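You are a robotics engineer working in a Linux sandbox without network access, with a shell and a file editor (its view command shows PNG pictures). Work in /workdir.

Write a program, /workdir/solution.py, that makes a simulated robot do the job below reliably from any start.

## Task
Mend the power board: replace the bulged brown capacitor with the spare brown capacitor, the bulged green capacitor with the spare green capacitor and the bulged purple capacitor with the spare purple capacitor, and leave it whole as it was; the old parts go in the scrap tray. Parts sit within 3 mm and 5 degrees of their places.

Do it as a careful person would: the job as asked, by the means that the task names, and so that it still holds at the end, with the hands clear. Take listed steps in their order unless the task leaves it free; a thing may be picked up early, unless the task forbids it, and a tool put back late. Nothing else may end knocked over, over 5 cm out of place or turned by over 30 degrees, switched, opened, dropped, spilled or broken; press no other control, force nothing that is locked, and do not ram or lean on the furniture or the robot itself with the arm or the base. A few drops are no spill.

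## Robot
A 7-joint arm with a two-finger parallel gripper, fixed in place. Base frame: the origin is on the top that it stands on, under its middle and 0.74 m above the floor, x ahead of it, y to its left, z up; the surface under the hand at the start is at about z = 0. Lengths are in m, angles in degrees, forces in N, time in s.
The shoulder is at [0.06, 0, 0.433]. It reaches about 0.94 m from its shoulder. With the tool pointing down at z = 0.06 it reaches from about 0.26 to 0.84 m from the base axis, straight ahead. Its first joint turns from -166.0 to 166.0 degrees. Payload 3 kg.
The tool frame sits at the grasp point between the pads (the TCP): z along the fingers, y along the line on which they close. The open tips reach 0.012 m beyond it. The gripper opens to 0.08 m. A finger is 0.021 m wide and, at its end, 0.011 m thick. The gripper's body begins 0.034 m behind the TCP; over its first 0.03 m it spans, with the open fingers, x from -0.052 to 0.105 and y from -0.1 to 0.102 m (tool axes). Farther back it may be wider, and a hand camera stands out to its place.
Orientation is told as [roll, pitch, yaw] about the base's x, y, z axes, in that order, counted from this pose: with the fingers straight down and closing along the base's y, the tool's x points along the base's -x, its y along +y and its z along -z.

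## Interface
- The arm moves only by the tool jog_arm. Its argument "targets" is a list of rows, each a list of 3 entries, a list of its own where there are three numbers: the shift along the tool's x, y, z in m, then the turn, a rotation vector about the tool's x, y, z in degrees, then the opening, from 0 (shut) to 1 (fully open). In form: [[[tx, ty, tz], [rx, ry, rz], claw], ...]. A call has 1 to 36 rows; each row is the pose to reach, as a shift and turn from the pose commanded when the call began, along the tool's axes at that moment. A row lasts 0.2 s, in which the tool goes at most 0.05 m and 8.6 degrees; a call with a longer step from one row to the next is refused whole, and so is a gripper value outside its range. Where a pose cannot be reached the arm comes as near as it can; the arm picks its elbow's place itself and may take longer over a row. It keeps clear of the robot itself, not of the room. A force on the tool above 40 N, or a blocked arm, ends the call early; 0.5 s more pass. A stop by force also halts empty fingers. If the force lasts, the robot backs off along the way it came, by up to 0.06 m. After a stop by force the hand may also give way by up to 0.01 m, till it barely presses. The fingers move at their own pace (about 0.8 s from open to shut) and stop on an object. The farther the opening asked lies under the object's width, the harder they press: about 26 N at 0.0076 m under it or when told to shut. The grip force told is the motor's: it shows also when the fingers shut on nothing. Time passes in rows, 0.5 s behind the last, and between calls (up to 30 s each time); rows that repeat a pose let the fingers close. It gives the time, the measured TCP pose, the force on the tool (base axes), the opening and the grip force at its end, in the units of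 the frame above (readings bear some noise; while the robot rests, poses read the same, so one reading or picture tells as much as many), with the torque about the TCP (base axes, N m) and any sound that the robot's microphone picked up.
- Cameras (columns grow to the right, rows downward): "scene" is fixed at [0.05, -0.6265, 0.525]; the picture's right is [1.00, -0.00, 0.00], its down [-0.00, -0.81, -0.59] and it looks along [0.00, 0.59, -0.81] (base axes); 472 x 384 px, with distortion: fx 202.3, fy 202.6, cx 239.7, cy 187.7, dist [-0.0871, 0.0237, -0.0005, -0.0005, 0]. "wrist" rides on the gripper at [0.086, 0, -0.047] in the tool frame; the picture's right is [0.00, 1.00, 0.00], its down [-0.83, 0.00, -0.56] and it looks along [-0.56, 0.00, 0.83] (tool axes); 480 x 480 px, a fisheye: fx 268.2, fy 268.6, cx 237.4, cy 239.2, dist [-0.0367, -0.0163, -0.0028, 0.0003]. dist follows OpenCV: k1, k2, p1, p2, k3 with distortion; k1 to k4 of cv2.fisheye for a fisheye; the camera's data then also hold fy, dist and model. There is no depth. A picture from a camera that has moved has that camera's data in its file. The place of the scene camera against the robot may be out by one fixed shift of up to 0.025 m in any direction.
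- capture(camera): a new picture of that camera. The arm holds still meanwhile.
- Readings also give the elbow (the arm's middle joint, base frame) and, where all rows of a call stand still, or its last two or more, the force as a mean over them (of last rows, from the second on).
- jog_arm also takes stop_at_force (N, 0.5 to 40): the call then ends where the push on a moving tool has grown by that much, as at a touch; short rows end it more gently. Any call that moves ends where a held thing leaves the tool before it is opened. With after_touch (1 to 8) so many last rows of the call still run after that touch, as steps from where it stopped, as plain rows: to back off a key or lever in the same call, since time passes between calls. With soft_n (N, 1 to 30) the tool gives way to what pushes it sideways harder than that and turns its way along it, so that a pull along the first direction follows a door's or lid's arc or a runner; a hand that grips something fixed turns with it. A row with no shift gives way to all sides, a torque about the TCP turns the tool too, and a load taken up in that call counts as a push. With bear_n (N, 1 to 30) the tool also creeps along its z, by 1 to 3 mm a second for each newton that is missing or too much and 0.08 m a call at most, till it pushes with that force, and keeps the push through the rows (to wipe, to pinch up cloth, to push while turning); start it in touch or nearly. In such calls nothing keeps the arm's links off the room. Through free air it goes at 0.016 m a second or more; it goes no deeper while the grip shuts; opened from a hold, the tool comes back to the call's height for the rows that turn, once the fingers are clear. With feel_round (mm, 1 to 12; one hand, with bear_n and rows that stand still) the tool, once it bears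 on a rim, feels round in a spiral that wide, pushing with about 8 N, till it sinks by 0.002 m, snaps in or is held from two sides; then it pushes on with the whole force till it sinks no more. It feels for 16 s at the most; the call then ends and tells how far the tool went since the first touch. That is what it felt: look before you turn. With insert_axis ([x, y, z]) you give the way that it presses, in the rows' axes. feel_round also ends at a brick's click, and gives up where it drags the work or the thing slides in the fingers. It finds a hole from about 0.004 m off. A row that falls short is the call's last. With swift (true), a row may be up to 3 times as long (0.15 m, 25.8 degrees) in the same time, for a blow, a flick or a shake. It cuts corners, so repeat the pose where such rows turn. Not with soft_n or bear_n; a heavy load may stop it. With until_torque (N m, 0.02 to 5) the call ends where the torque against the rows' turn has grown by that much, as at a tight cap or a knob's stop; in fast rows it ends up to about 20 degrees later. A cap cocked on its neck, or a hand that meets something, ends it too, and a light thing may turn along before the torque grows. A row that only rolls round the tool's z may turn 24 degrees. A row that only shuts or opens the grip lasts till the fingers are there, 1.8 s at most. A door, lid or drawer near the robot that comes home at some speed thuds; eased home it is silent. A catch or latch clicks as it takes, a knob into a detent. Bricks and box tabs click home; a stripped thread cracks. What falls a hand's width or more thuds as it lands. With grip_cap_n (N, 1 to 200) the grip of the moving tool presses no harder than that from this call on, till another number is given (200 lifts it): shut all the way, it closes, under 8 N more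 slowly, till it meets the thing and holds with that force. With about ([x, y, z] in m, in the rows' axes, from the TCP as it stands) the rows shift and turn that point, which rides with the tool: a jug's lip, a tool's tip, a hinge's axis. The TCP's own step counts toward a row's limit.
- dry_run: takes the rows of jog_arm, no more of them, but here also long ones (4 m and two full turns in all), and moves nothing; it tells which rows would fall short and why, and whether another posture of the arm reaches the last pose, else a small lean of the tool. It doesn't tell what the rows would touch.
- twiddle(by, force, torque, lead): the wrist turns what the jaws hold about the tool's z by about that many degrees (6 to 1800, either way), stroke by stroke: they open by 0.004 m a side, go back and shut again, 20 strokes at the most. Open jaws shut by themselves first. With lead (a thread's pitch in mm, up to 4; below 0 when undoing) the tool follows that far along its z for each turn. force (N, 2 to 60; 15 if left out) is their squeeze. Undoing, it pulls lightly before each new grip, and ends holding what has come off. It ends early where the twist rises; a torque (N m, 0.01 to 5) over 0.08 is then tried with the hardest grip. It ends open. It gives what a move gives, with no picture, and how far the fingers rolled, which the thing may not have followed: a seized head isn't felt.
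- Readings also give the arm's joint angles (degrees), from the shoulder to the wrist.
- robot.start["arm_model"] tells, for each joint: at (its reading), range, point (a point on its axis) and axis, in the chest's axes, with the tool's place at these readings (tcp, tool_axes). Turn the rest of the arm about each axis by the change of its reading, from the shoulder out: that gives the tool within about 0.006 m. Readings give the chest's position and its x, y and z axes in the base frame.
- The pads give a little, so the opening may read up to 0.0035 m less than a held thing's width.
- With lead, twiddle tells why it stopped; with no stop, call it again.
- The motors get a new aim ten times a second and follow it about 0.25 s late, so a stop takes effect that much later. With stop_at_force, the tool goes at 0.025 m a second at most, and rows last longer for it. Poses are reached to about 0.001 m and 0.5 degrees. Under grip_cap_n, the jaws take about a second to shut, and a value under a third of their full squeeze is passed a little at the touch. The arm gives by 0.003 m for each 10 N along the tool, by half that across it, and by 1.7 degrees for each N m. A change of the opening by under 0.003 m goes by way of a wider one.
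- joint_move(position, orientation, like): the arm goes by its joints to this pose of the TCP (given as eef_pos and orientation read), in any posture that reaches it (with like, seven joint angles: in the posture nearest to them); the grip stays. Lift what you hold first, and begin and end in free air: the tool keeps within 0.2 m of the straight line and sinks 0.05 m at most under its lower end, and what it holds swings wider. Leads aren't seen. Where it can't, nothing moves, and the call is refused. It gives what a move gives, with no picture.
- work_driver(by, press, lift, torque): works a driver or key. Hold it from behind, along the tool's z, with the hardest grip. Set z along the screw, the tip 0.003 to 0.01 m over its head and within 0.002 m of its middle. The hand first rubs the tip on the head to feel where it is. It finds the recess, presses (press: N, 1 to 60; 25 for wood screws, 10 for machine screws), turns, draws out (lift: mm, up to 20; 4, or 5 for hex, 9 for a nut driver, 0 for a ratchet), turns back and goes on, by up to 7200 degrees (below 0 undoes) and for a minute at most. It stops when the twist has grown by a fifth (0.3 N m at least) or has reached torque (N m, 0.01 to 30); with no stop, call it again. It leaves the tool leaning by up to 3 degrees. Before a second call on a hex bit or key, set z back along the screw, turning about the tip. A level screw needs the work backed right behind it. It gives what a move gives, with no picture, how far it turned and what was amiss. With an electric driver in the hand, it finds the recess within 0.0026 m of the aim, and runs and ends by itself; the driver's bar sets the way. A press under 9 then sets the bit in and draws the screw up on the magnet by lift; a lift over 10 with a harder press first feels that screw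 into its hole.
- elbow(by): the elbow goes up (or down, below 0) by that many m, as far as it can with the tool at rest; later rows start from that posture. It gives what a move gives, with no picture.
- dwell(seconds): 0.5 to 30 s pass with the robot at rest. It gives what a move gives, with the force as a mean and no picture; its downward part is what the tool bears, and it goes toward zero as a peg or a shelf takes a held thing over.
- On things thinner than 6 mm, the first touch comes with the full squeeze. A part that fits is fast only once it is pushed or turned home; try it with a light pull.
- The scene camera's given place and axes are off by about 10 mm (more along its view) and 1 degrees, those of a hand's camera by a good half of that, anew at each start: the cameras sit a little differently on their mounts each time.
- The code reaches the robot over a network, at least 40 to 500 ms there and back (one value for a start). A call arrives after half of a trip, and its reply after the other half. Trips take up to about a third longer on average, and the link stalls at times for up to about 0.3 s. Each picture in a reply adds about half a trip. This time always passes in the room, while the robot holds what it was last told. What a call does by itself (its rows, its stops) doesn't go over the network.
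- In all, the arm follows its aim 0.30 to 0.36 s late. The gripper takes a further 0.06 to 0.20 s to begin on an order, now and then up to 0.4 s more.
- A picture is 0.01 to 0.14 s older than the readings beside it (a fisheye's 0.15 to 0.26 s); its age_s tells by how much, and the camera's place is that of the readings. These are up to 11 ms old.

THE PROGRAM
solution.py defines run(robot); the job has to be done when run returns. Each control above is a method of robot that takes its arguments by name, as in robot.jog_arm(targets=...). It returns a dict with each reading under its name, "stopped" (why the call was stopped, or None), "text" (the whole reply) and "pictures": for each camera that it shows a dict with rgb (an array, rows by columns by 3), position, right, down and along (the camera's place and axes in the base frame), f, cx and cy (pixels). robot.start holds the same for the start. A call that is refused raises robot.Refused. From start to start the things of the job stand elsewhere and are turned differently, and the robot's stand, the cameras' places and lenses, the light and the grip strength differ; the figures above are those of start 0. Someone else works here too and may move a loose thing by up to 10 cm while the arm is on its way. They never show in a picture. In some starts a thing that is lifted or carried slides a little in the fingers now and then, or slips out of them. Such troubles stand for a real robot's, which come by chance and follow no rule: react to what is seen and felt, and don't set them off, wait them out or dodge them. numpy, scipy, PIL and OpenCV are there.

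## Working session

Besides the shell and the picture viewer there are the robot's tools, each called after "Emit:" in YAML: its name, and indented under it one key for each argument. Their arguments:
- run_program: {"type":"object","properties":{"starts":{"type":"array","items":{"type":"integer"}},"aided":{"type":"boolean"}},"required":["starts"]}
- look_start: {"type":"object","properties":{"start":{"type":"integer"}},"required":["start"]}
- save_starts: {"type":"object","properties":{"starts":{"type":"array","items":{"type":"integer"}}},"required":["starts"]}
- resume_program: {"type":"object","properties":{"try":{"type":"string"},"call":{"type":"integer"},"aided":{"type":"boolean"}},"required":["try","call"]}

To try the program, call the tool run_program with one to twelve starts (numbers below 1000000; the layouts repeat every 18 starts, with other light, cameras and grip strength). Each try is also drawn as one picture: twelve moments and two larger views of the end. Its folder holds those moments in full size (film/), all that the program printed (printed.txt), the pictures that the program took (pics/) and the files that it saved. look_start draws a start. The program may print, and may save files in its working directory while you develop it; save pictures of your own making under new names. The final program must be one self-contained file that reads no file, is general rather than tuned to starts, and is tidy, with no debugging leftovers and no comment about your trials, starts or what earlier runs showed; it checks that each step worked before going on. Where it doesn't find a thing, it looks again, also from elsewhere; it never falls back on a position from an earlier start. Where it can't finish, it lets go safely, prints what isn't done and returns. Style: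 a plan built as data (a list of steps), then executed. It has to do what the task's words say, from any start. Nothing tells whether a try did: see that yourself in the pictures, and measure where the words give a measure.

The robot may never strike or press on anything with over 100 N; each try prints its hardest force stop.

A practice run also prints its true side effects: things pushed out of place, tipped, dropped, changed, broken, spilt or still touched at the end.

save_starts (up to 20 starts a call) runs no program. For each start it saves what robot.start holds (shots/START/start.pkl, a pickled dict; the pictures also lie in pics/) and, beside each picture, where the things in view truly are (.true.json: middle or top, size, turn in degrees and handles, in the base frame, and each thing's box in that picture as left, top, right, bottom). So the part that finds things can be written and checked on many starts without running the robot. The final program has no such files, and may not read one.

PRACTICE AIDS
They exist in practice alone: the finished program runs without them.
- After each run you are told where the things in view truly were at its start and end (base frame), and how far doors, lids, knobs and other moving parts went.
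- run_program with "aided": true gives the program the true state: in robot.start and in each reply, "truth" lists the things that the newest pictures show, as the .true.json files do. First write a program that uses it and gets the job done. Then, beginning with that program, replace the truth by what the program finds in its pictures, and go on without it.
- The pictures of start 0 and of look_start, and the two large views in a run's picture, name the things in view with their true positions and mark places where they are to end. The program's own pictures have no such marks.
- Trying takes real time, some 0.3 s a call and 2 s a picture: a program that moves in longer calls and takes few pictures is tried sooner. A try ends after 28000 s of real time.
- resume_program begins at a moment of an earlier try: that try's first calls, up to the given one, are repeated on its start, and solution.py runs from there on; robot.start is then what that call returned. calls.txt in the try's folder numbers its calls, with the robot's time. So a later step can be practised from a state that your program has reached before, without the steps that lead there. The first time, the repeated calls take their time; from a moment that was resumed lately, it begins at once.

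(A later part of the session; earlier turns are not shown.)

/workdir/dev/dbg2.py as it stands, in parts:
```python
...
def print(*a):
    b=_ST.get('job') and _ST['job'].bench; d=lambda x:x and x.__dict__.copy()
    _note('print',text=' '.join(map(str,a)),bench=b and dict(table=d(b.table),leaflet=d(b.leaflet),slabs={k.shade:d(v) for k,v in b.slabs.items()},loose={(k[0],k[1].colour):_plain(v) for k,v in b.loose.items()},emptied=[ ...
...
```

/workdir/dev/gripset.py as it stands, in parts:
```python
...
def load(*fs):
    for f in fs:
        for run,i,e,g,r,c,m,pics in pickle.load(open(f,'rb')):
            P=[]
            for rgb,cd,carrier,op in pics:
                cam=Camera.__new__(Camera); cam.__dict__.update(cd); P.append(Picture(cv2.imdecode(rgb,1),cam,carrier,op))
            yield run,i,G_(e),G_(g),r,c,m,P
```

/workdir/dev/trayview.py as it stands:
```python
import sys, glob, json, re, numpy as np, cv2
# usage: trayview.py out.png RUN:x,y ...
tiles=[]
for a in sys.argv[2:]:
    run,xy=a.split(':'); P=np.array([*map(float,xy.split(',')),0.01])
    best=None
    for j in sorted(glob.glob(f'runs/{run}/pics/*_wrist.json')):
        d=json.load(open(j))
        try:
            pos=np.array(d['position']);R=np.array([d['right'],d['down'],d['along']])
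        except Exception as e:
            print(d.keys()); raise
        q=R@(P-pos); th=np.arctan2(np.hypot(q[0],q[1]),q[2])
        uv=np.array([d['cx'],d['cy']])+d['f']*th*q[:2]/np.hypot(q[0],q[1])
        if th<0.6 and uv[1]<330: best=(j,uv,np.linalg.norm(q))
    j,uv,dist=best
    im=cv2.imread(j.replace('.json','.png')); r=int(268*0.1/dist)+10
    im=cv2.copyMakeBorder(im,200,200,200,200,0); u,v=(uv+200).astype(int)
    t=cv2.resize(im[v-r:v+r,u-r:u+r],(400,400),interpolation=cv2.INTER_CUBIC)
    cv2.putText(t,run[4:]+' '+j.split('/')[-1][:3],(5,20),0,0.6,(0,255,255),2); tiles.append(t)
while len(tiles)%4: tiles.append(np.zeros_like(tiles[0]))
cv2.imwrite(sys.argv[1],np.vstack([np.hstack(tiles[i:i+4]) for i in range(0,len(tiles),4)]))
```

View /tmp/trays.png

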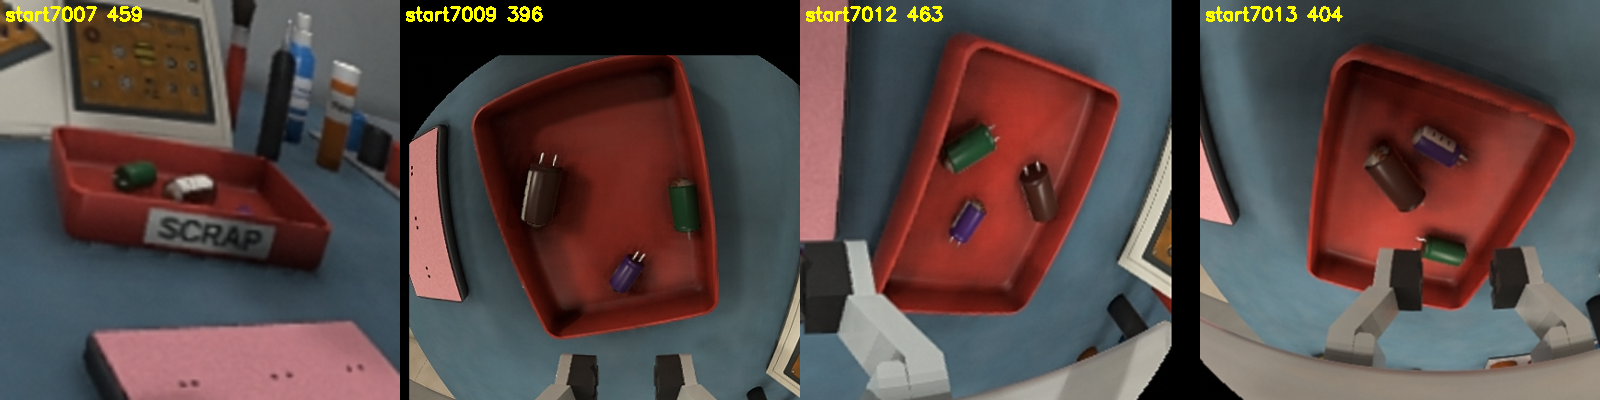

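Emit:
run_program:
  starts: [7014,7015,7016,7017,7018,7019,8102,8109,8112,8103,8100,8101]
  aided: false

```text
start 7014: the program ran to its end; ended at 543 s after 424 calls; force stops 0; side effects: none; picture: runs/065_start7014/film.png
truly, at the start (base frame, m): dead power board middle [0.276, -0.156, 0.031], turned -77.0 degrees; spare brown capacitor middle [0.419, -0.527, 0.009], turned 133.0 degrees; spare green capacitor middle [0.382, -0.328, 0.023], turned -107.0 degrees; spare purple capacitor middle [0.43, -0.353, 0.006], turned -4.0 degrees; bulged brown capacitor middle [0.234, -0.135, 0.045], turned -77.0 degrees; bulged green capacitor middle [0.289, -0.2, 0.041], turned -77.0 degrees; bulged purple capacitor middle [0.259, -0.242, 0.039], turned -77.0 degrees; scrap top [0.517, -0.274, 0.004], turned -32.0 degrees; repair leaflet middle [0.618, -0.059, 0.133], turned -53.0 degrees; scrap tray middle [0.517, -0.274, 0.014], turned -32.0 degrees; orange plug middle [0.385, 0.079, 0.009], turned -45.0 degrees; orange lead middle [0.465, 0.159, 0.006]; red plug middle [0.36, 0.104, 0.009], turned -45.0 degrees; dusting brush middle [0.787, -0.245, 0.065], turned 135.0 degrees; dust blower middle [0.741, -0.298, 0.059], turned 135.0 degrees; red lead middle [0.44, 0.184, 0.006]
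truly, at the end (base frame, m): dead power board middle [0.276, -0.156, 0.031], turned -77.0 degrees; spare brown capacitor middle [0.234, -0.135, 0.043], turned -77.0 degrees; spare green capacitor middle [0.289, -0.201, 0.04], turned -77.0 degrees; spare purple capacitor middle [0.259, -0.242, 0.038], turned -77.0 degrees; bulged brown capacitor middle [0.512, -0.282, 0.013], turned 89.0 degrees; bulged green capacitor middle [0.478, -0.252, 0.012], turned 121.0 degrees; bulged purple capacitor middle [0.56, -0.276, 0.01], turned -71.0 degrees; scrap top [0.517, -0.274, 0.004], turned -32.0 degrees; spares tray middle [0.394, -0.387, 0.007], turned -43.0 degrees; scrap tray middle [0.517, -0.274, 0.014], turned -32.0 degrees; orange plug middle [0.385, 0.079, 0.009], turned -45.0 degrees; repair leaflet middle [0.618, -0.059, 0.133], turned -53.0 degrees; red plug middle [0.36, 0.104, 0.009], turned -45.0 degrees; purple plug middle [0.335, 0.129, 0.009], turned -45.0 degrees; pink plug middle [0.31, 0.153, 0.009], turned -45.0 degrees; white plug middle [0.286, 0.178, 0.009], turned -45.0 degrees
Done: find the board, the trays and the leaflet
Done: measure the board and find the bulged capacitors
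Done: find the spare brown capacitor
Done: find the spare green capacitor
Done: find the spare purple capacitor
Done: put the bulged brown capacitor in the scrap tray
Done: seat the spare brown capacitor
Done: put the bulged green capacitor in the scrap tray
Done: seat the spare green capacitor
Done: put the bulged purple capacitor in the scrap tray
Done: seat the spare purple capacitor
Done: check the mended board

start 7015: the program ran to its end; ended at 504 s after 439 calls; force stops 0; side effects: none; picture: runs/065_start7015/film.png
truly, at the start (base frame, m): dead power board middle [0.279, 0.171, 0.031], turned 20.0 degrees; spare brown capacitor middle [0.568, 0.404, 0.009], turned -145.0 degrees; spare green capacitor middle [0.568, 0.312, 0.008], turned -129.0 degrees; spare purple capacitor middle [0.618, 0.352, 0.007], turned -176.0 degrees; bulged brown capacitor middle [0.263, 0.127, 0.045], turned 20.0 degrees; bulged green capacitor middle [0.321, 0.189, 0.041], turned 20.0 degrees; bulged purple capacitor middle [0.366, 0.165, 0.039], turned 20.0 degrees; scrap top [0.42, 0.42, 0.004], turned 46.0 degrees; repair leaflet middle [0.172, 0.492, 0.133], turned 44.0 degrees; orange lead middle [-0.053, 0.359, 0.006]; red plug middle [0.002, 0.254, 0.009], turned 45.0 degrees; red lead middle [-0.078, 0.334, 0.006]; orange plug middle [-0.133, 0.438, 0.009], turned 45.0 degrees; purple plug middle [-0.023, 0.229, 0.009], turned 45.0 degrees; purple lead middle [-0.103, 0.309, 0.006]
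truly, at the end (base frame, m): dead power board middle [0.279, 0.171, 0.031], turned 20.0 degrees; spare brown capacitor middle [0.263, 0.127, 0.043], turned 20.0 degrees; spare green capacitor middle [0.321, 0.189, 0.04], turned 20.0 degrees; spare purple capacitor middle [0.366, 0.165, 0.038], turned 20.0 degrees; bulged brown capacitor middle [0.422, 0.44, 0.013], turned -16.0 degrees; bulged green capacitor middle [0.417, 0.388, 0.012], turned -104.0 degrees; bulged purple capacitor middle [0.451, 0.449, 0.01], turned 21.0 degrees; scrap top [0.42, 0.42, 0.004], turned 46.0 degrees; spares tray middle [0.483, 0.294, 0.007], turned 56.0 degrees; scrap tray middle [0.42, 0.42, 0.014], turned 46.0 degrees; repair leaflet middle [0.172, 0.492, 0.133], turned 44.0 degrees; orange plug middle [0.027, 0.279, 0.009], turned 45.0 degrees; red plug middle [0.002, 0.254, 0.009], turned 45.0 degrees; purple plug middle [-0.023, 0.229, 0.009], turned 45.0 degrees; pink plug middle [-0.047, 0.204, 0.009], turned 45.0 degrees; white plug middle [-0.072, 0.18, 0.009], turned 45.0 degrees
Done: find the board, the trays and the leaflet
Done: measure the board and find the bulged capacitors
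Done: find the spare brown capacitor
Done: find the spare green capacitor
Done: find the spare purple capacitor
Done: put the bulged brown capacitor in the scrap tray
Done: seat the spare brown capacitor
Done: put the bulged green capacitor in the scrap tray
Done: seat the spare green capacitor
Done: put the bulged purple capacitor in the scrap tray
Done: seat the spare purple capacitor
Done: check the mended board

start 7016: the program ran to its end; ended at 689 s after 467 calls; force stops 0; side effects: none; picture: runs/065_start7016/film.png
truly, at the start (base frame, m): dead power board middle [0.3, -0.01, 0.031], turned -3.0 degrees; spare brown capacitor middle [0.462, -0.148, 0.009], turned -51.0 degrees; spare green capacitor middle [0.474, -0.013, 0.008], turned 94.0 degrees; spare purple capacitor middle [0.538, -0.186, 0.006], turned 48.0 degrees; bulged brown capacitor middle [0.268, -0.044, 0.045], turned -3.0 degrees; bulged green capacitor middle [0.346, -0.011, 0.041], turned -3.0 degrees; bulged purple capacitor middle [0.378, -0.05, 0.039], turned -3.0 degrees; scrap top [0.598, 0.04, 0.004], turned -4.0 degrees; spares tray middle [0.555, -0.097, 0.007], turned 0.0 degrees
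truly, at the end (base frame, m): dead power board middle [0.3, -0.01, 0.031], turned -3.0 degrees; spare brown capacitor middle [0.268, -0.044, 0.043], turned -3.0 degrees; spare green capacitor middle [0.346, -0.01, 0.04], turned -3.0 degrees; spare purple capacitor middle [0.378, -0.05, 0.038], turned -3.0 degrees; bulged brown capacitor middle [0.635, 0.032, 0.013], turned -149.0 degrees; bulged green capacitor middle [0.607, 0.053, 0.012], turned 28.0 degrees; bulged purple capacitor middle [0.563, 0.04, 0.01], turned -26.0 degrees; scrap top [0.598, 0.04, 0.004], turned -4.0 degrees; spares tray middle [0.555, -0.097, 0.007], turned 0.0 degrees; scrap tray middle [0.598, 0.04, 0.014], turned -4.0 degrees; orange plug middle [0.216, 0.228, 0.009], turned 0.0 degrees; red plug middle [0.181, 0.228, 0.009], turned 0.0 degrees; purple plug middle [0.146, 0.228, 0.009], turned 0.0 degrees; repair leaflet middle [0.483, 0.317, 0.133], turned 0.0 degrees; pink plug middle [0.111, 0.228, 0.009], turned 0.0 degrees; orange lead middle [0.216, 0.341, 0.006]
Done: find the board, the trays and the leaflet
Done: measure the board and find the bulged capacitors
Done: find the spare brown capacitor
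Done: find the spare green capacitor
Done: find the spare purple capacitor
Done: put the bulged brown capacitor in the scrap tray
Done: seat the spare brown capacitor
Done: put the bulged green capacitor in the scrap tray
Done: seat the spare green capacitor
Done: put the bulged purple capacitor in the scrap tray
Done: seat the spare purple capacitor
Done: check the mended board

start 7017: the program ran to its end; ended at 487 s after 425 calls; force stops 0; side effects: none; picture: runs/065_start7017/film.png
truly, at the start (base frame, m): dead power board middle [0.314, -0.056, 0.031], turned -25.0 degrees; spare brown capacitor middle [0.734, -0.166, 0.009], turned -108.0 degrees; spare green capacitor middle [0.709, -0.091, 0.008], turned 107.0 degrees; spare purple capacitor middle [0.691, -0.048, 0.006], turned 95.0 degrees; bulged brown capacitor middle [0.271, -0.076, 0.045], turned -25.0 degrees; bulged green capacitor middle [0.356, -0.074, 0.041], turned -25.0 degrees; bulged purple capacitor middle [0.371, -0.123, 0.039], turned -25.0 degrees; scrap top [0.604, 0.064, 0.004], turned 21.0 degrees; scrap tray middle [0.604, 0.064, 0.014], turned 21.0 degrees; spares tray middle [0.611, -0.095, 0.007], turned 14.0 degrees; repair leaflet middle [0.483, 0.292, 0.133], turned -5.0 degrees; dust blower middle [0.735, 0.213, 0.059], turned 180.0 degrees; dusting brush middle [0.73, 0.283, 0.065], turned 180.0 degrees; swab tube middle [0.805, 0.213, 0.047], turned 0.0 degrees; screen spray middle [0.8, 0.283, 0.062], turned 0.0 degrees
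truly, at the end (base frame, m): dead power board middle [0.314, -0.056, 0.031], turned -25.0 degrees; spare brown capacitor middle [0.272, -0.077, 0.043], turned -25.0 degrees; spare green capacitor middle [0.357, -0.074, 0.04], turned -25.0 degrees; spare purple capacitor middle [0.371, -0.123, 0.038], turned -25.0 degrees; bulged brown capacitor middle [0.61, 0.045, 0.013], turned -151.0 degrees; bulged green capacitor middle [0.571, 0.045, 0.012], turned -151.0 degrees; scrap top [0.604, 0.064, 0.004], turned 21.0 degrees; spares tray middle [0.61, -0.095, 0.007], turned 14.0 degrees; scrap tray middle [0.604, 0.064, 0.014], turned 21.0 degrees; orange plug middle [0.216, 0.228, 0.009], turned 0.0 degrees; repair leaflet middle [0.483, 0.292, 0.133], turned -5.0 degrees; red plug middle [0.181, 0.228, 0.009], turned 0.0 degrees; purple plug middle [0.146, 0.228, 0.009], turned 0.0 degrees; pink plug middle [0.111, 0.228, 0.009], turned 0.0 degrees
Done: find the board, the trays and the leaflet
Done: measure the board and find the bulged capacitors
Done: find the spare brown capacitor
Done: find the spare green capacitor
Done: find the spare purple capacitor
Done: put the bulged brown capacitor in the scrap tray
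Done: seat the spare brown capacitor
Done: put the bulged green capacitor in the scrap tray
Done: seat the spare green capacitor
Done: put the bulged purple capacitor in the scrap tray
Done: seat the spare purple capacitor
Done: check the mended board

start 7018: the program ran to its end; ended at 586 s after 462 calls; force stops 0; side effects: none; picture: runs/065_start7018/film.png
truly, at the start (base frame, m): dead power board middle [0.32, 0.073, 0.031], turned 26.0 degrees; spare brown capacitor middle [0.586, -0.065, 0.009], turned 69.0 degrees; spare green capacitor middle [0.644, -0.08, 0.008], turned 179.0 degrees; spare purple capacitor middle [0.665, 0.044, 0.006], turned 85.0 degrees; bulged brown capacitor middle [0.309, 0.027, 0.045], turned 26.0 degrees; bulged green capacitor middle [0.36, 0.095, 0.041], turned 26.0 degrees; bulged purple capacitor middle [0.407, 0.076, 0.039], turned 26.0 degrees; scrap top [0.583, 0.174, 0.004], turned 13.0 degrees; repair leaflet middle [0.475, 0.384, 0.133], turned 6.0 degrees; scrap tray middle [0.583, 0.174, 0.014], turned 13.0 degrees; orange plug middle [0.216, 0.328, 0.009], turned 0.0 degrees; red plug middle [0.181, 0.328, 0.009], turned 0.0 degrees; spares tray middle [0.558, 0.023, 0.007], turned -1.0 degrees; orange lead middle [0.216, 0.441, 0.006]; dust blower middle [0.735, 0.313, 0.059], turned 180.0 degrees; dusting brush middle [0.73, 0.383, 0.065], turned 180.0 degrees
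truly, at the end (base frame, m): dead power board middle [0.32, 0.073, 0.031], turned 26.0 degrees; spare brown capacitor middle [0.308, 0.027, 0.043], turned 26.0 degrees; spare green capacitor middle [0.36, 0.095, 0.04], turned 26.0 degrees; spare purple capacitor middle [0.408, 0.076, 0.038], turned 26.0 degrees; bulged brown capacitor middle [0.59, 0.191, 0.013], turned 164.0 degrees; bulged green capacitor middle [0.543, 0.171, 0.012], turned -150.0 degrees; bulged purple capacitor middle [0.627, 0.168, 0.01], turned -115.0 degrees; scrap top [0.583, 0.174, 0.004], turned 13.0 degrees; spares tray middle [0.558, 0.022, 0.007], turned -1.0 degrees; scrap tray middle [0.583, 0.174, 0.014], turned 13.0 degrees; repair leaflet middle [0.475, 0.384, 0.133], turned 6.0 degrees; orange plug middle [0.216, 0.328, 0.009], turned 0.0 degrees; red plug middle [0.181, 0.328, 0.009], turned 0.0 degrees; purple plug middle [0.146, 0.328, 0.009], turned 0.0 degrees; pink plug middle [0.111, 0.328, 0.009], turned 0.0 degrees; white plug middle [0.076, 0.328, 0.009], turned 0.0 degrees
Done: find the board, the trays and the leaflet
Done: measure the board and find the bulged capacitors
Done: find the spare brown capacitor
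Done: find the spare green capacitor
Done: find the spare purple capacitor
Done: put the bulged brown capacitor in the scrap tray
Done: seat the spare brown capacitor
Done: put the bulged green capacitor in the scrap tray
Done: seat the spare green capacitor
Done: put the bulged purple capacitor in the scrap tray
Done: seat the spare purple capacitor
Done: check the mended board

start 7019: the program ran to its end; ended at 594 s after 463 calls; force stops 0; side effects: none; picture: runs/065_start7019/film.png
truly, at the start (base frame, m): dead power board middle [0.212, -0.204, 0.031], turned -79.0 degrees; spare brown capacitor middle [0.391, -0.57, 0.009], turned -104.0 degrees; spare green capacitor middle [0.253, -0.388, 0.008], turned 74.0 degrees; spare purple capacitor middle [0.284, -0.499, 0.006], turned 77.0 degrees; bulged brown capacitor middle [0.171, -0.181, 0.045], turned -79.0 degrees; bulged green capacitor middle [0.223, -0.248, 0.041], turned -79.0 degrees; bulged purple capacitor middle [0.192, -0.289, 0.039], turned -79.0 degrees; scrap top [0.464, -0.371, 0.004], turned -41.0 degrees; repair leaflet middle [0.557, -0.123, 0.133], turned -40.0 degrees; orange plug middle [0.314, 0.008, 0.009], turned -45.0 degrees; orange lead middle [0.394, 0.088, 0.006]; red plug middle [0.289, 0.033, 0.009], turned -45.0 degrees; red lead middle [0.369, 0.113, 0.006]; purple plug middle [0.264, 0.058, 0.009], turned -45.0 degrees; purple lead middle [0.344, 0.138, 0.006]; orange plug middle [0.474, 0.168, 0.009], turned -45.0 degrees
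truly, at the end (base frame, m): dead power board middle [0.212, -0.204, 0.031], turned -79.0 degrees; spare brown capacitor middle [0.171, -0.181, 0.043], turned -79.0 degrees; spare green capacitor middle [0.223, -0.249, 0.04], turned -79.0 degrees; spare purple capacitor middle [0.192, -0.289, 0.038], turned -79.0 degrees; bulged brown capacitor middle [0.458, -0.39, 0.013], turned 81.0 degrees; bulged green capacitor middle [0.416, -0.34, 0.012], turned -31.0 degrees; bulged purple capacitor middle [0.46, -0.354, 0.01], turned -160.0 degrees; scrap top [0.464, -0.371, 0.004], turned -41.0 degrees; spares tray middle [0.349, -0.449, 0.007], turned -46.0 degrees; orange plug middle [0.314, 0.008, 0.009], turned -45.0 degrees; scrap tray middle [0.464, -0.371, 0.014], turned -41.0 degrees; red plug middle [0.289, 0.033, 0.009], turned -45.0 degrees; repair leaflet middle [0.557, -0.123, 0.133], turned -40.0 degrees; purple plug middle [0.264, 0.058, 0.009], turned -45.0 degrees; pink plug middle [0.24, 0.083, 0.009], turned -45.0 degrees; white plug middle [0.215, 0.107, 0.009], turned -45.0 degrees
Done: find the board, the trays and the leaflet
Done: measure the board and find the bulged capacitors
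Done: find the spare brown capacitor
Done: find the spare green capacitor
Done: find the spare purple capacitor
Done: put the bulged brown capacitor in the scrap tray
Done: seat the spare brown capacitor
Done: put the bulged green capacitor in the scrap tray
Done: seat the spare green capacitor
Done: put the bulged purple capacitor in the scrap tray
Done: seat the spare purple capacitor
Done: check the mended board

start 8102: the program ran to its end; ended at 828 s after 656 calls; force stops 0; side effects: none; picture: runs/065_start8102/film.png
truly, at the start (base frame, m): dead power board middle [0.304, -0.003, 0.031], turned -19.0 degrees; spare brown capacitor middle [0.698, -0.089, 0.009], turned 180.0 degrees; spare green capacitor middle [0.484, -0.149, 0.023], turned -55.0 degrees; spare purple capacitor middle [0.632, -0.053, 0.006], turned -173.0 degrees; bulged brown capacitor middle [0.264, -0.028, 0.045], turned -19.0 degrees; bulged green capacitor middle [0.349, -0.016, 0.041], turned -19.0 degrees; bulged purple capacitor middle [0.368, -0.063, 0.039], turned -19.0 degrees; scrap top [0.57, 0.069, 0.004], turned -24.0 degrees; repair leaflet middle [0.472, 0.301, 0.133], turned -5.0 degrees; scrap tray middle [0.57, 0.069, 0.014], turned -24.0 degrees; dust blower middle [0.735, 0.213, 0.059], turned 180.0 degrees; dusting brush middle [0.73, 0.283, 0.065], turned 180.0 degrees; swab tube middle [0.805, 0.213, 0.047], turned 0.0 degrees; screen spray middle [0.8, 0.283, 0.062], turned 0.0 degrees; spares tray middle [0.552, -0.136, 0.007], turned 6.0 degrees
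truly, at the end (base frame, m): dead power board middle [0.304, -0.003, 0.031], turned -19.0 degrees; spare brown capacitor middle [0.264, -0.028, 0.043], turned -19.0 degrees; spare green capacitor middle [0.349, -0.017, 0.04], turned -19.0 degrees; spare purple capacitor middle [0.368, -0.063, 0.038], turned -20.0 degrees; bulged brown capacitor middle [0.578, 0.052, 0.013], turned -150.0 degrees; bulged green capacitor middle [0.516, 0.055, 0.012], turned 76.0 degrees; bulged purple capacitor middle [0.552, 0.096, 0.01], turned -71.0 degrees; scrap top [0.57, 0.069, 0.004], turned -24.0 degrees; scrap tray middle [0.57, 0.069, 0.014], turned -24.0 degrees; spares tray middle [0.553, -0.133, 0.007], turned 7.0 degrees; orange plug middle [0.216, 0.228, 0.009], turned 0.0 degrees; repair leaflet middle [0.472, 0.301, 0.133], turned -5.0 degrees; red plug middle [0.181, 0.228, 0.009], turned 0.0 degrees; purple plug middle [0.146, 0.228, 0.009], turned 0.0 degrees; pink plug middle [0.111, 0.228, 0.009], turned 0.0 degrees; orange lead middle [0.216, 0.341, 0.006]
Done: find the board, the trays and the leaflet
Done: measure the board and find the bulged capacitors
Done: find the spare brown capacitor
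Done: find the spare green capacitor
Done: find the spare purple capacitor
Done: put the bulged brown capacitor in the scrap tray
the arm finds no clear way there
Done: seat the spare brown capacitor
Done: put the bulged green capacitor in the scrap tray
Done: seat the spare green capacitor
Done: put the bulged purple capacitor in the scrap tray
the fingers are empty
the spare purple capacitor has slipped out of the fingers
Done: seat the spare purple capacitor
Done: check the mended board

start 8109: the program ran to its end; ended at 551 s after 469 calls; force stops 0; side effects: none; picture: runs/065_start8109/film.png
truly, at the start (base frame, m): dead power board middle [0.3, 0.088, 0.031], turned -4.0 degrees; spare brown capacitor middle [0.506, 0.004, 0.009], turned -36.0 degrees; spare green capacitor middle [0.576, 0.041, 0.023], turned -70.0 degrees; spare purple capacitor middle [0.457, -0.017, 0.006], turned -90.0 degrees; bulged brown capacitor middle [0.267, 0.054, 0.045], turned -4.0 degrees; bulged green capacitor middle [0.346, 0.086, 0.041], turned -4.0 degrees; bulged purple capacitor middle [0.377, 0.046, 0.039], turned -4.0 degrees; scrap top [0.525, 0.175, 0.004], turned 0.0 degrees; spares tray middle [0.607, 0.006, 0.007], turned 2.0 degrees
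truly, at the end (base frame, m): dead power board middle [0.3, 0.088, 0.031], turned -4.0 degrees; spare brown capacitor middle [0.267, 0.054, 0.043], turned -4.0 degrees; spare green capacitor middle [0.346, 0.087, 0.04], turned -4.0 degrees; spare purple capacitor middle [0.377, 0.046, 0.038], turned -4.0 degrees; bulged brown capacitor middle [0.525, 0.18, 0.013], turned -61.0 degrees; bulged green capacitor middle [0.574, 0.172, 0.012], turned -60.0 degrees; bulged purple capacitor middle [0.498, 0.131, 0.01], turned 94.0 degrees; scrap top [0.525, 0.175, 0.004], turned 0.0 degrees; scrap tray middle [0.525, 0.175, 0.014], turned 0.0 degrees; repair leaflet middle [0.481, 0.37, 0.133], turned -5.0 degrees; orange plug middle [0.216, 0.328, 0.009], turned 0.0 degrees; red plug middle [0.181, 0.328, 0.009], turned 0.0 degrees; spares tray middle [0.61, 0.008, 0.007], turned 1.0 degrees; purple plug middle [0.146, 0.328, 0.009], turned 0.0 degrees; pink plug middle [0.111, 0.328, 0.009], turned 0.0 degrees; white plug middle [0.076, 0.328, 0.009], turned 0.0 degrees
Done: find the board, the trays and the leaflet
Done: measure the board and find the bulged capacitors
Done: find the spare brown capacitor
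Done: find the spare green capacitor
Done: find the spare purple capacitor
Done: put the bulged brown capacitor in the scrap tray
the fingers are empty
the spare brown capacitor has slipped out of the fingers
Done: seat the spare brown capacitor
Done: put the bulged green capacitor in the scrap tray
Done: seat the spare green capacitor
Done: put the bulged purple capacitor in the scrap tray
Done: seat the spare purple capacitor
Done: check the mended board

start 8112: the program ran to its end; ended at 532 s after 428 calls; force stops 0; side effects: none; picture: runs/065_start8112/film.png
truly, at the start (base frame, m): dead power board middle [0.276, -0.156, 0.031], turned -77.0 degrees; spare brown capacitor middle [0.419, -0.527, 0.009], turned 133.0 degrees; spare green capacitor middle [0.382, -0.328, 0.023], turned -107.0 degrees; spare purple capacitor middle [0.43, -0.353, 0.006], turned -4.0 degrees; bulged brown capacitor middle [0.234, -0.135, 0.045], turned -77.0 degrees; bulged green capacitor middle [0.289, -0.2, 0.041], turned -77.0 degrees; bulged purple capacitor middle [0.259, -0.242, 0.039], turned -77.0 degrees; scrap top [0.517, -0.274, 0.004], turned -32.0 degrees; spares tray middle [0.395, -0.39, 0.007], turned -45.0 degrees; scrap tray middle [0.517, -0.274, 0.014], turned -32.0 degrees
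truly, at the end (base frame, m): dead power board middle [0.276, -0.156, 0.031], turned -77.0 degrees; spare brown capacitor middle [0.234, -0.135, 0.043], turned -77.0 degrees; spare green capacitor middle [0.289, -0.2, 0.04], turned -77.0 degrees; spare purple capacitor middle [0.259, -0.242, 0.038], turned -77.0 degrees; bulged brown capacitor middle [0.513, -0.282, 0.013], turned 89.0 degrees; bulged green capacitor middle [0.51, -0.25, 0.012], turned -105.0 degrees; bulged purple capacitor middle [0.559, -0.279, 0.01], turned -70.0 degrees; scrap top [0.517, -0.274, 0.004], turned -32.0 degrees; spares tray middle [0.395, -0.388, 0.007], turned -43.0 degrees; scrap tray middle [0.517, -0.274, 0.014], turned -32.0 degrees; orange plug middle [0.385, 0.079, 0.009], turned -45.0 degrees; red plug middle [0.36, 0.104, 0.009], turned -45.0 degrees; repair leaflet middle [0.618, -0.059, 0.133], turned -53.0 degrees; purple plug middle [0.335, 0.129, 0.009], turned -45.0 degrees; pink plug middle [0.31, 0.153, 0.009], turned -45.0 degrees; white plug middle [0.286, 0.178, 0.009], turned -45.0 degrees
Done: find the board, the trays and the leaflet
Done: measure the board and find the bulged capacitors
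Done: find the spare brown capacitor
Done: find the spare green capacitor
Done: find the spare purple capacitor
Done: put the bulged brown capacitor in the scrap tray
Done: seat the spare brown capacitor
Done: put the bulged green capacitor in the scrap tray
Done: seat the spare green capacitor
Done: put the bulged purple capacitor in the scrap tray
Done: seat the spare purple capacitor
Done: check the mended board

start 8103: the program ran to its end; ended at 764 s after 534 calls; force stops 0; side effects: none; picture: runs/065_start8103/film.png
truly, at the start (base frame, m): dead power board middle [0.233, -0.183, 0.031], turned -46.0 degrees; spare brown capacitor middle [0.2, -0.361, 0.009], turned -30.0 degrees; spare green capacitor middle [0.034, -0.301, 0.008], turned 129.0 degrees; spare purple capacitor middle [0.276, -0.518, 0.006], turned 17.0 degrees; bulged brown capacitor middle [0.186, -0.186, 0.045], turned -46.0 degrees; bulged green capacitor middle [0.267, -0.215, 0.041], turned -46.0 degrees; bulged purple capacitor middle [0.263, -0.265, 0.039], turned -46.0 degrees; scrap top [0.417, -0.323, 0.004], turned -49.0 degrees; repair leaflet middle [0.505, -0.105, 0.133], turned -49.0 degrees; orange plug middle [0.279, 0.044, 0.009], turned -45.0 degrees; orange lead middle [0.359, 0.124, 0.006]; red plug middle [0.254, 0.069, 0.009], turned -45.0 degrees; red lead middle [0.334, 0.148, 0.006]; purple plug middle [0.229, 0.093, 0.009], turned -45.0 degrees; purple lead middle [0.309, 0.173, 0.006]; orange plug middle [0.438, 0.204, 0.009], turned -45.0 degrees
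truly, at the end (base frame, m): dead power board middle [0.233, -0.183, 0.031], turned -46.0 degrees; spare brown capacitor middle [0.187, -0.186, 0.043], turned -46.0 degrees; spare green capacitor middle [0.267, -0.215, 0.04], turned -46.0 degrees; spare purple capacitor middle [0.262, -0.265, 0.038], turned -46.0 degrees; bulged brown capacitor middle [0.443, -0.355, 0.013], turned -150.0 degrees; bulged green capacitor middle [0.393, -0.318, 0.012], turned 122.0 degrees; bulged purple capacitor middle [0.436, -0.312, 0.01], turned -74.0 degrees; scrap top [0.417, -0.323, 0.004], turned -49.0 degrees; scrap tray middle [0.417, -0.323, 0.014], turned -49.0 degrees; repair leaflet middle [0.505, -0.105, 0.133], turned -49.0 degrees; orange plug middle [0.279, 0.044, 0.009], turned -45.0 degrees; spares tray middle [0.339, -0.46, 0.007], turned -48.0 degrees; red plug middle [0.254, 0.069, 0.009], turned -45.0 degrees; purple plug middle [0.229, 0.093, 0.009], turned -45.0 degrees; pink plug middle [0.204, 0.118, 0.009], turned -45.0 degrees; orange lead middle [0.359, 0.124, 0.006]
Done: find the board, the trays and the leaflet
the arm was stopped on its way
Done: measure the board and find the bulged capacitors
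Done: find the spare brown capacitor
Done: find the spare green capacitor
Done: find the spare purple capacitor
Done: put the bulged brown capacitor in the scrap tray
Done: seat the spare brown capacitor
Done: put the bulged green capacitor in the scrap tray
Done: seat the spare green capacitor
Done: put the bulged purple capacitor in the scrap tray
Done: seat the spare purple capacitor
Done: check the mended board

start 8100: the program ran to its end; ended at 575 s after 459 calls; force stops 0; side effects: none; picture: runs/065_start8100/film.png
truly, at the start (base frame, m): dead power board middle [0.132, -0.31, 0.031], turned -88.0 degrees; spare brown capacitor middle [-0.025, -0.457, 0.009], turned 95.0 degrees; spare green capacitor middle [0.081, -0.522, 0.008], turned -114.0 degrees; spare purple capacitor middle [0.057, -0.653, 0.006], turned 5.0 degrees; bulged brown capacitor middle [0.095, -0.282, 0.045], turned -88.0 degrees; bulged green capacitor middle [0.136, -0.356, 0.041], turned -88.0 degrees; bulged purple capacitor middle [0.099, -0.392, 0.039], turned -88.0 degrees; scrap top [0.168, -0.542, 0.004], turned -92.0 degrees
truly, at the end (base frame, m): dead power board middle [0.132, -0.31, 0.031], turned -88.0 degrees; spare brown capacitor middle [0.095, -0.282, 0.043], turned -88.0 degrees; spare green capacitor middle [0.136, -0.356, 0.04], turned -88.0 degrees; spare purple capacitor middle [0.099, -0.392, 0.038], turned -88.0 degrees; bulged brown capacitor middle [0.149, -0.57, 0.013], turned 118.0 degrees; bulged green capacitor middle [0.196, -0.533, 0.012], turned -104.0 degrees; bulged purple capacitor middle [0.165, -0.501, 0.01], turned -67.0 degrees; scrap top [0.168, -0.542, 0.004], turned -92.0 degrees; scrap tray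 middle [0.168, -0.542, 0.014], turned -92.0 degrees; orange plug middle [0.328, -0.216, 0.009], turned -90.0 degrees; red plug middle [0.328, -0.181, 0.009], turned -90.0 degrees; repair leaflet middle [0.417, -0.479, 0.133], turned -80.0 degrees; purple plug middle [0.328, -0.146, 0.009], turned -90.0 degrees; pink plug middle [0.328, -0.111, 0.009], turned -90.0 degrees; spares tray middle [-0.028, -0.593, 0.007], turned -105.0 degrees; orange lead middle [0.441, -0.216, 0.006]
Done: find the board, the trays and the leaflet
Done: measure the board and find the bulged capacitors
Done: find the spare brown capacitor
Done: find the spare green capacitor
Done: find the spare purple capacitor
Done: put the bulged brown capacitor in the scrap tray
Done: seat the spare brown capacitor
Done: put the bulged green capacitor in the scrap tray
Done: seat the spare green capacitor
Done: put the bulged purple capacitor in the scrap tray
Done: seat the spare purple capacitor
Done: check the mended board

start 8101: the program ran to its end; ended at 648 s after 470 calls; force stops 0; side effects: none; picture: runs/065_start8101/film.png
truly, at the start (base frame, m): dead power board middle [0.276, 0.129, 0.031], turned 22.0 degrees; spare brown capacitor middle [0.607, 0.282, 0.009], turned -49.0 degrees; spare green capacitor middle [0.524, 0.257, 0.008], turned 29.0 degrees; spare purple capacitor middle [0.587, 0.34, 0.006], turned -93.0 degrees; bulged brown capacitor middle [0.262, 0.084, 0.045], turned 22.0 degrees; bulged green capacitor middle [0.318, 0.148, 0.041], turned 22.0 degrees; bulged purple capacitor middle [0.364, 0.125, 0.039], turned 22.0 degrees; scrap top [0.418, 0.411, 0.004], turned 36.0 degrees
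truly, at the end (base frame, m): dead power board middle [0.276, 0.129, 0.031], turned 22.0 degrees; spare brown capacitor middle [0.262, 0.084, 0.043], turned 22.0 degrees; spare green capacitor middle [0.319, 0.148, 0.04], turned 22.0 degrees; spare purple capacitor middle [0.364, 0.125, 0.038], turned 22.0 degrees; bulged purple capacitor middle [0.372, 0.403, 0.01], turned 107.0 degrees; scrap top [0.418, 0.411, 0.004], turned 36.0 degrees; spares tray middle [0.469, 0.283, 0.007], turned 47.0 degrees; scrap tray middle [0.418, 0.411, 0.014], turned 36.0 degrees; orange plug middle [0.027, 0.279, 0.009], turned 45.0 degrees; repair leaflet middle [0.169, 0.516, 0.133], turned 40.0 degrees
Done: find the board, the trays and the leaflet
Done: measure the board and find the bulged capacitors
Done: find the spare brown capacitor
Done: find the spare green capacitor
Done: find the spare purple capacitor
Done: put the bulged brown capacitor in the scrap tray
Done: seat the spare brown capacitor
Done: put the bulged green capacitor in the scrap tray
Done: seat the spare green capacitor
Done: put the bulged purple capacitor in the scrap tray
Done: seat the spare purple capacitor
Done: check the mended board
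```

```bash
cd /workdir && python dev/trayview.py /tmp/trays.png 065_start7017:0.604,0.064 065_start8101:0.418,0.411 065_start8109:0.525,0.175 064_start7011:0.525,0.175; md5sum solution.py v/final_a.py runs/065_start8101/solution.py; grep -n "open(\|truth\|pickle\|imwrite\|import " solution.py
```

```text
46d4b668c8ae3fba94ac47e129e9e261  solution.py
46d4b668c8ae3fba94ac47e129e9e261  v/final_a.py
46d4b668c8ae3fba94ac47e129e9e261  runs/065_start8101/solution.py
6:from dataclasses import dataclass, replace
7:from functools import lru_cache
8:from itertools import islice
10:import cv2
11:import numpy as np
12:from scipy import ndimage
13:from scipy.optimize import least_squares, minimize
14:from scipy.spatial.transform import Rotation
```

View /tmp/trays.png

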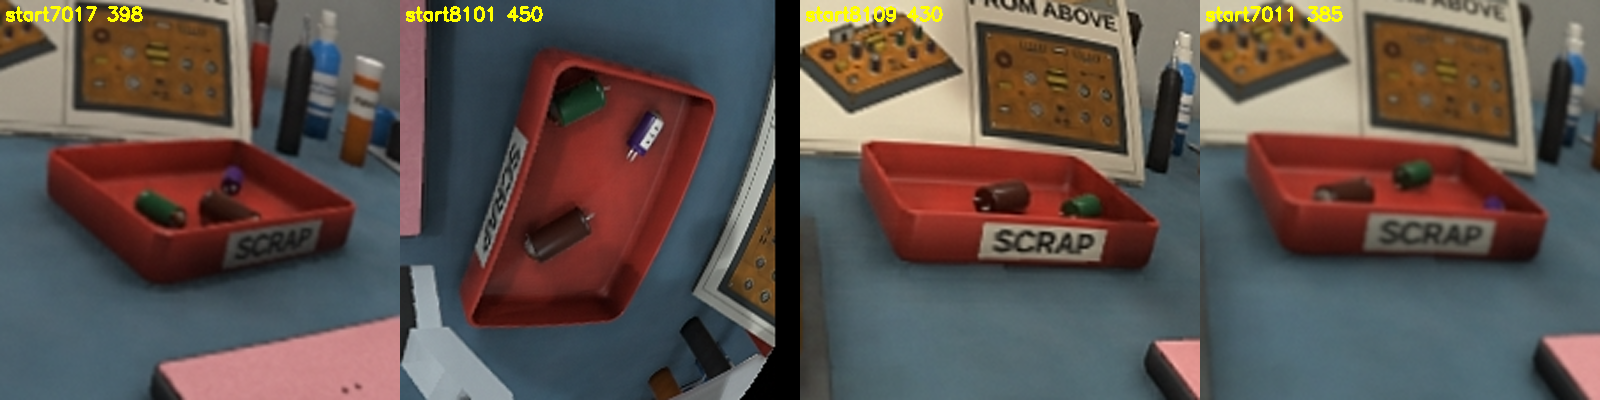

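```bash
cd /workdir && python - <<'EOF'
import glob,json,numpy as np,cv2
P=np.array([0.525,0.175,0.01]); out=[]
for j in sorted(glob.glob('runs/065_start8109/pics/*_wrist.json')):
    d=json.load(open(j)); pos=np.array(d['position']);R=np.array([d['right'],d['down'],d['along']])
    q=R@(P-pos); th=np.arctan2(np.hypot(q[0],q[1]),q[2]); el=np.degrees(np.arcsin((pos-P)[2]/np.linalg.norm(pos-P)))
    if th<0.8 and el>55: out.append(j)
print(out[-4:])
cv2.imwrite('/tmp/t8109.png',np.hstack([cv2.imread(j.replace('.json','.png')) for j in out[-3:]]))
EOF
```

```text
['runs/065_start8109/pics/120_wrist.json', 'runs/065_start8109/pics/263_wrist.json', 'runs/065_start8109/pics/268_wrist.json', 'runs/065_start8109/pics/375_wrist.json']
```

View /tmp/t8109.png

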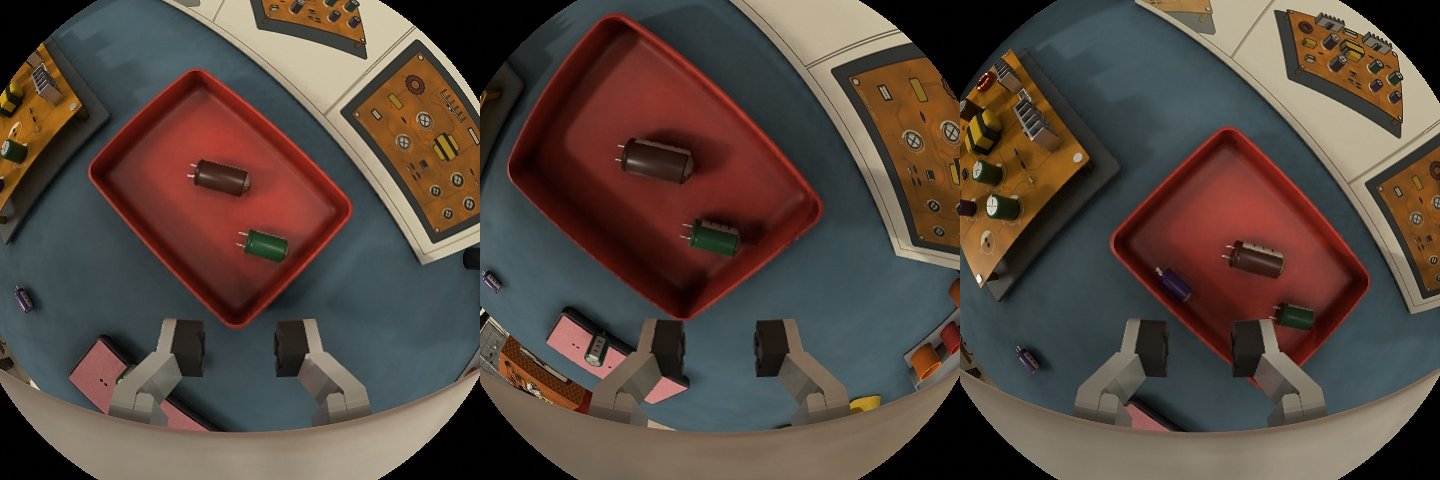

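```bash
cd /workdir && grep -c "slipped" runs/06[45]_*/printed.txt | grep -v ":0"; grep -L "Done: check the mended board" runs/06[45]_*/printed.txt; grep -l "Not done" runs/06[45]_*/printed.txt; sed -n 1,30p runs/065_start8103/calls.txt | cut -c1-200; grep -n -i "stop" runs/065_start8103/calls.txt runs/064_start7005/calls.txt | cut -c1-220 | head; grep -rh -i "stopped" runs/06[23]_*/printed.txt | cut -c1-260 | sort | uniq -c | sort -rn | head -8; grep -n "was stopped on its way" -B14 -A3 solution.py
```

```text
runs/064_start7002/printed.txt:1
runs/064_start7005/printed.txt:1
runs/065_start8102/printed.txt:1
runs/065_start8109/printed.txt:1
1 1.7 s jog_arm
2 2.0 s capture
3 5.7 s jog_arm
4 6.1 s dry_run
5 8.2 s joint_move
6 9.5 s dwell
7 9.8 s capture
8 10.5 s dry_run
9 12.6 s joint_move
10 13.9 s dwell
11 14.2 s capture
12 14.8 s dry_run
13 17.7 s joint_move
14 19.0 s dwell
15 19.3 s capture
16 20.9 s dry_run
17 23.6 s joint_move
18 26.1 s joint_move
19 27.4 s dwell
20 27.7 s capture
21 28.3 s dry_run
22 31.1 s joint_move
23 33.7 s joint_move
24 35.5 s joint_move
25 36.8 s dwell
26 38.1 s joint_move
27 39.5 s dwell
28 39.9 s dry_run
29 42.5 s joint_move
30 45.0 s joint_move
      1 12 of 12 cpu 59 MB 286 ['the arm was stopped on its way', 'the fingers are empty', 'the spare brown capacitor has slipped out of the fingers', 'the arm finds no clear way there']
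      1 12 of 12 cpu 51 MB 285 ['the arm was stopped on its way']
346-        for attempt in range(3):
347-            route = self.route_to(goal, direct=attempt == 0)
348-            if route is None:
349-                return False
350-            stops = [stop for a, b in zip(route, route[1:])
351-                     for stop in np.linspace(a, b, int(np.abs(b - a).max() / 70) + 2)[1:]]
352-            for stop in stops:
353-                before, last = self.posture, stop is stops[-1]
354-                if not self.swing(stop, pose if last else None):
355-                    break
356-                if self.stopped:
357-                    self.rest()
358-                    self.blocked.append(self.posture)
359-                    self.swing(before)
360:                    raise Setback("the arm was stopped on its way")
361-                if last:
362-                    return True
363-                if np.abs(self.posture - stop).max() > 10:
```

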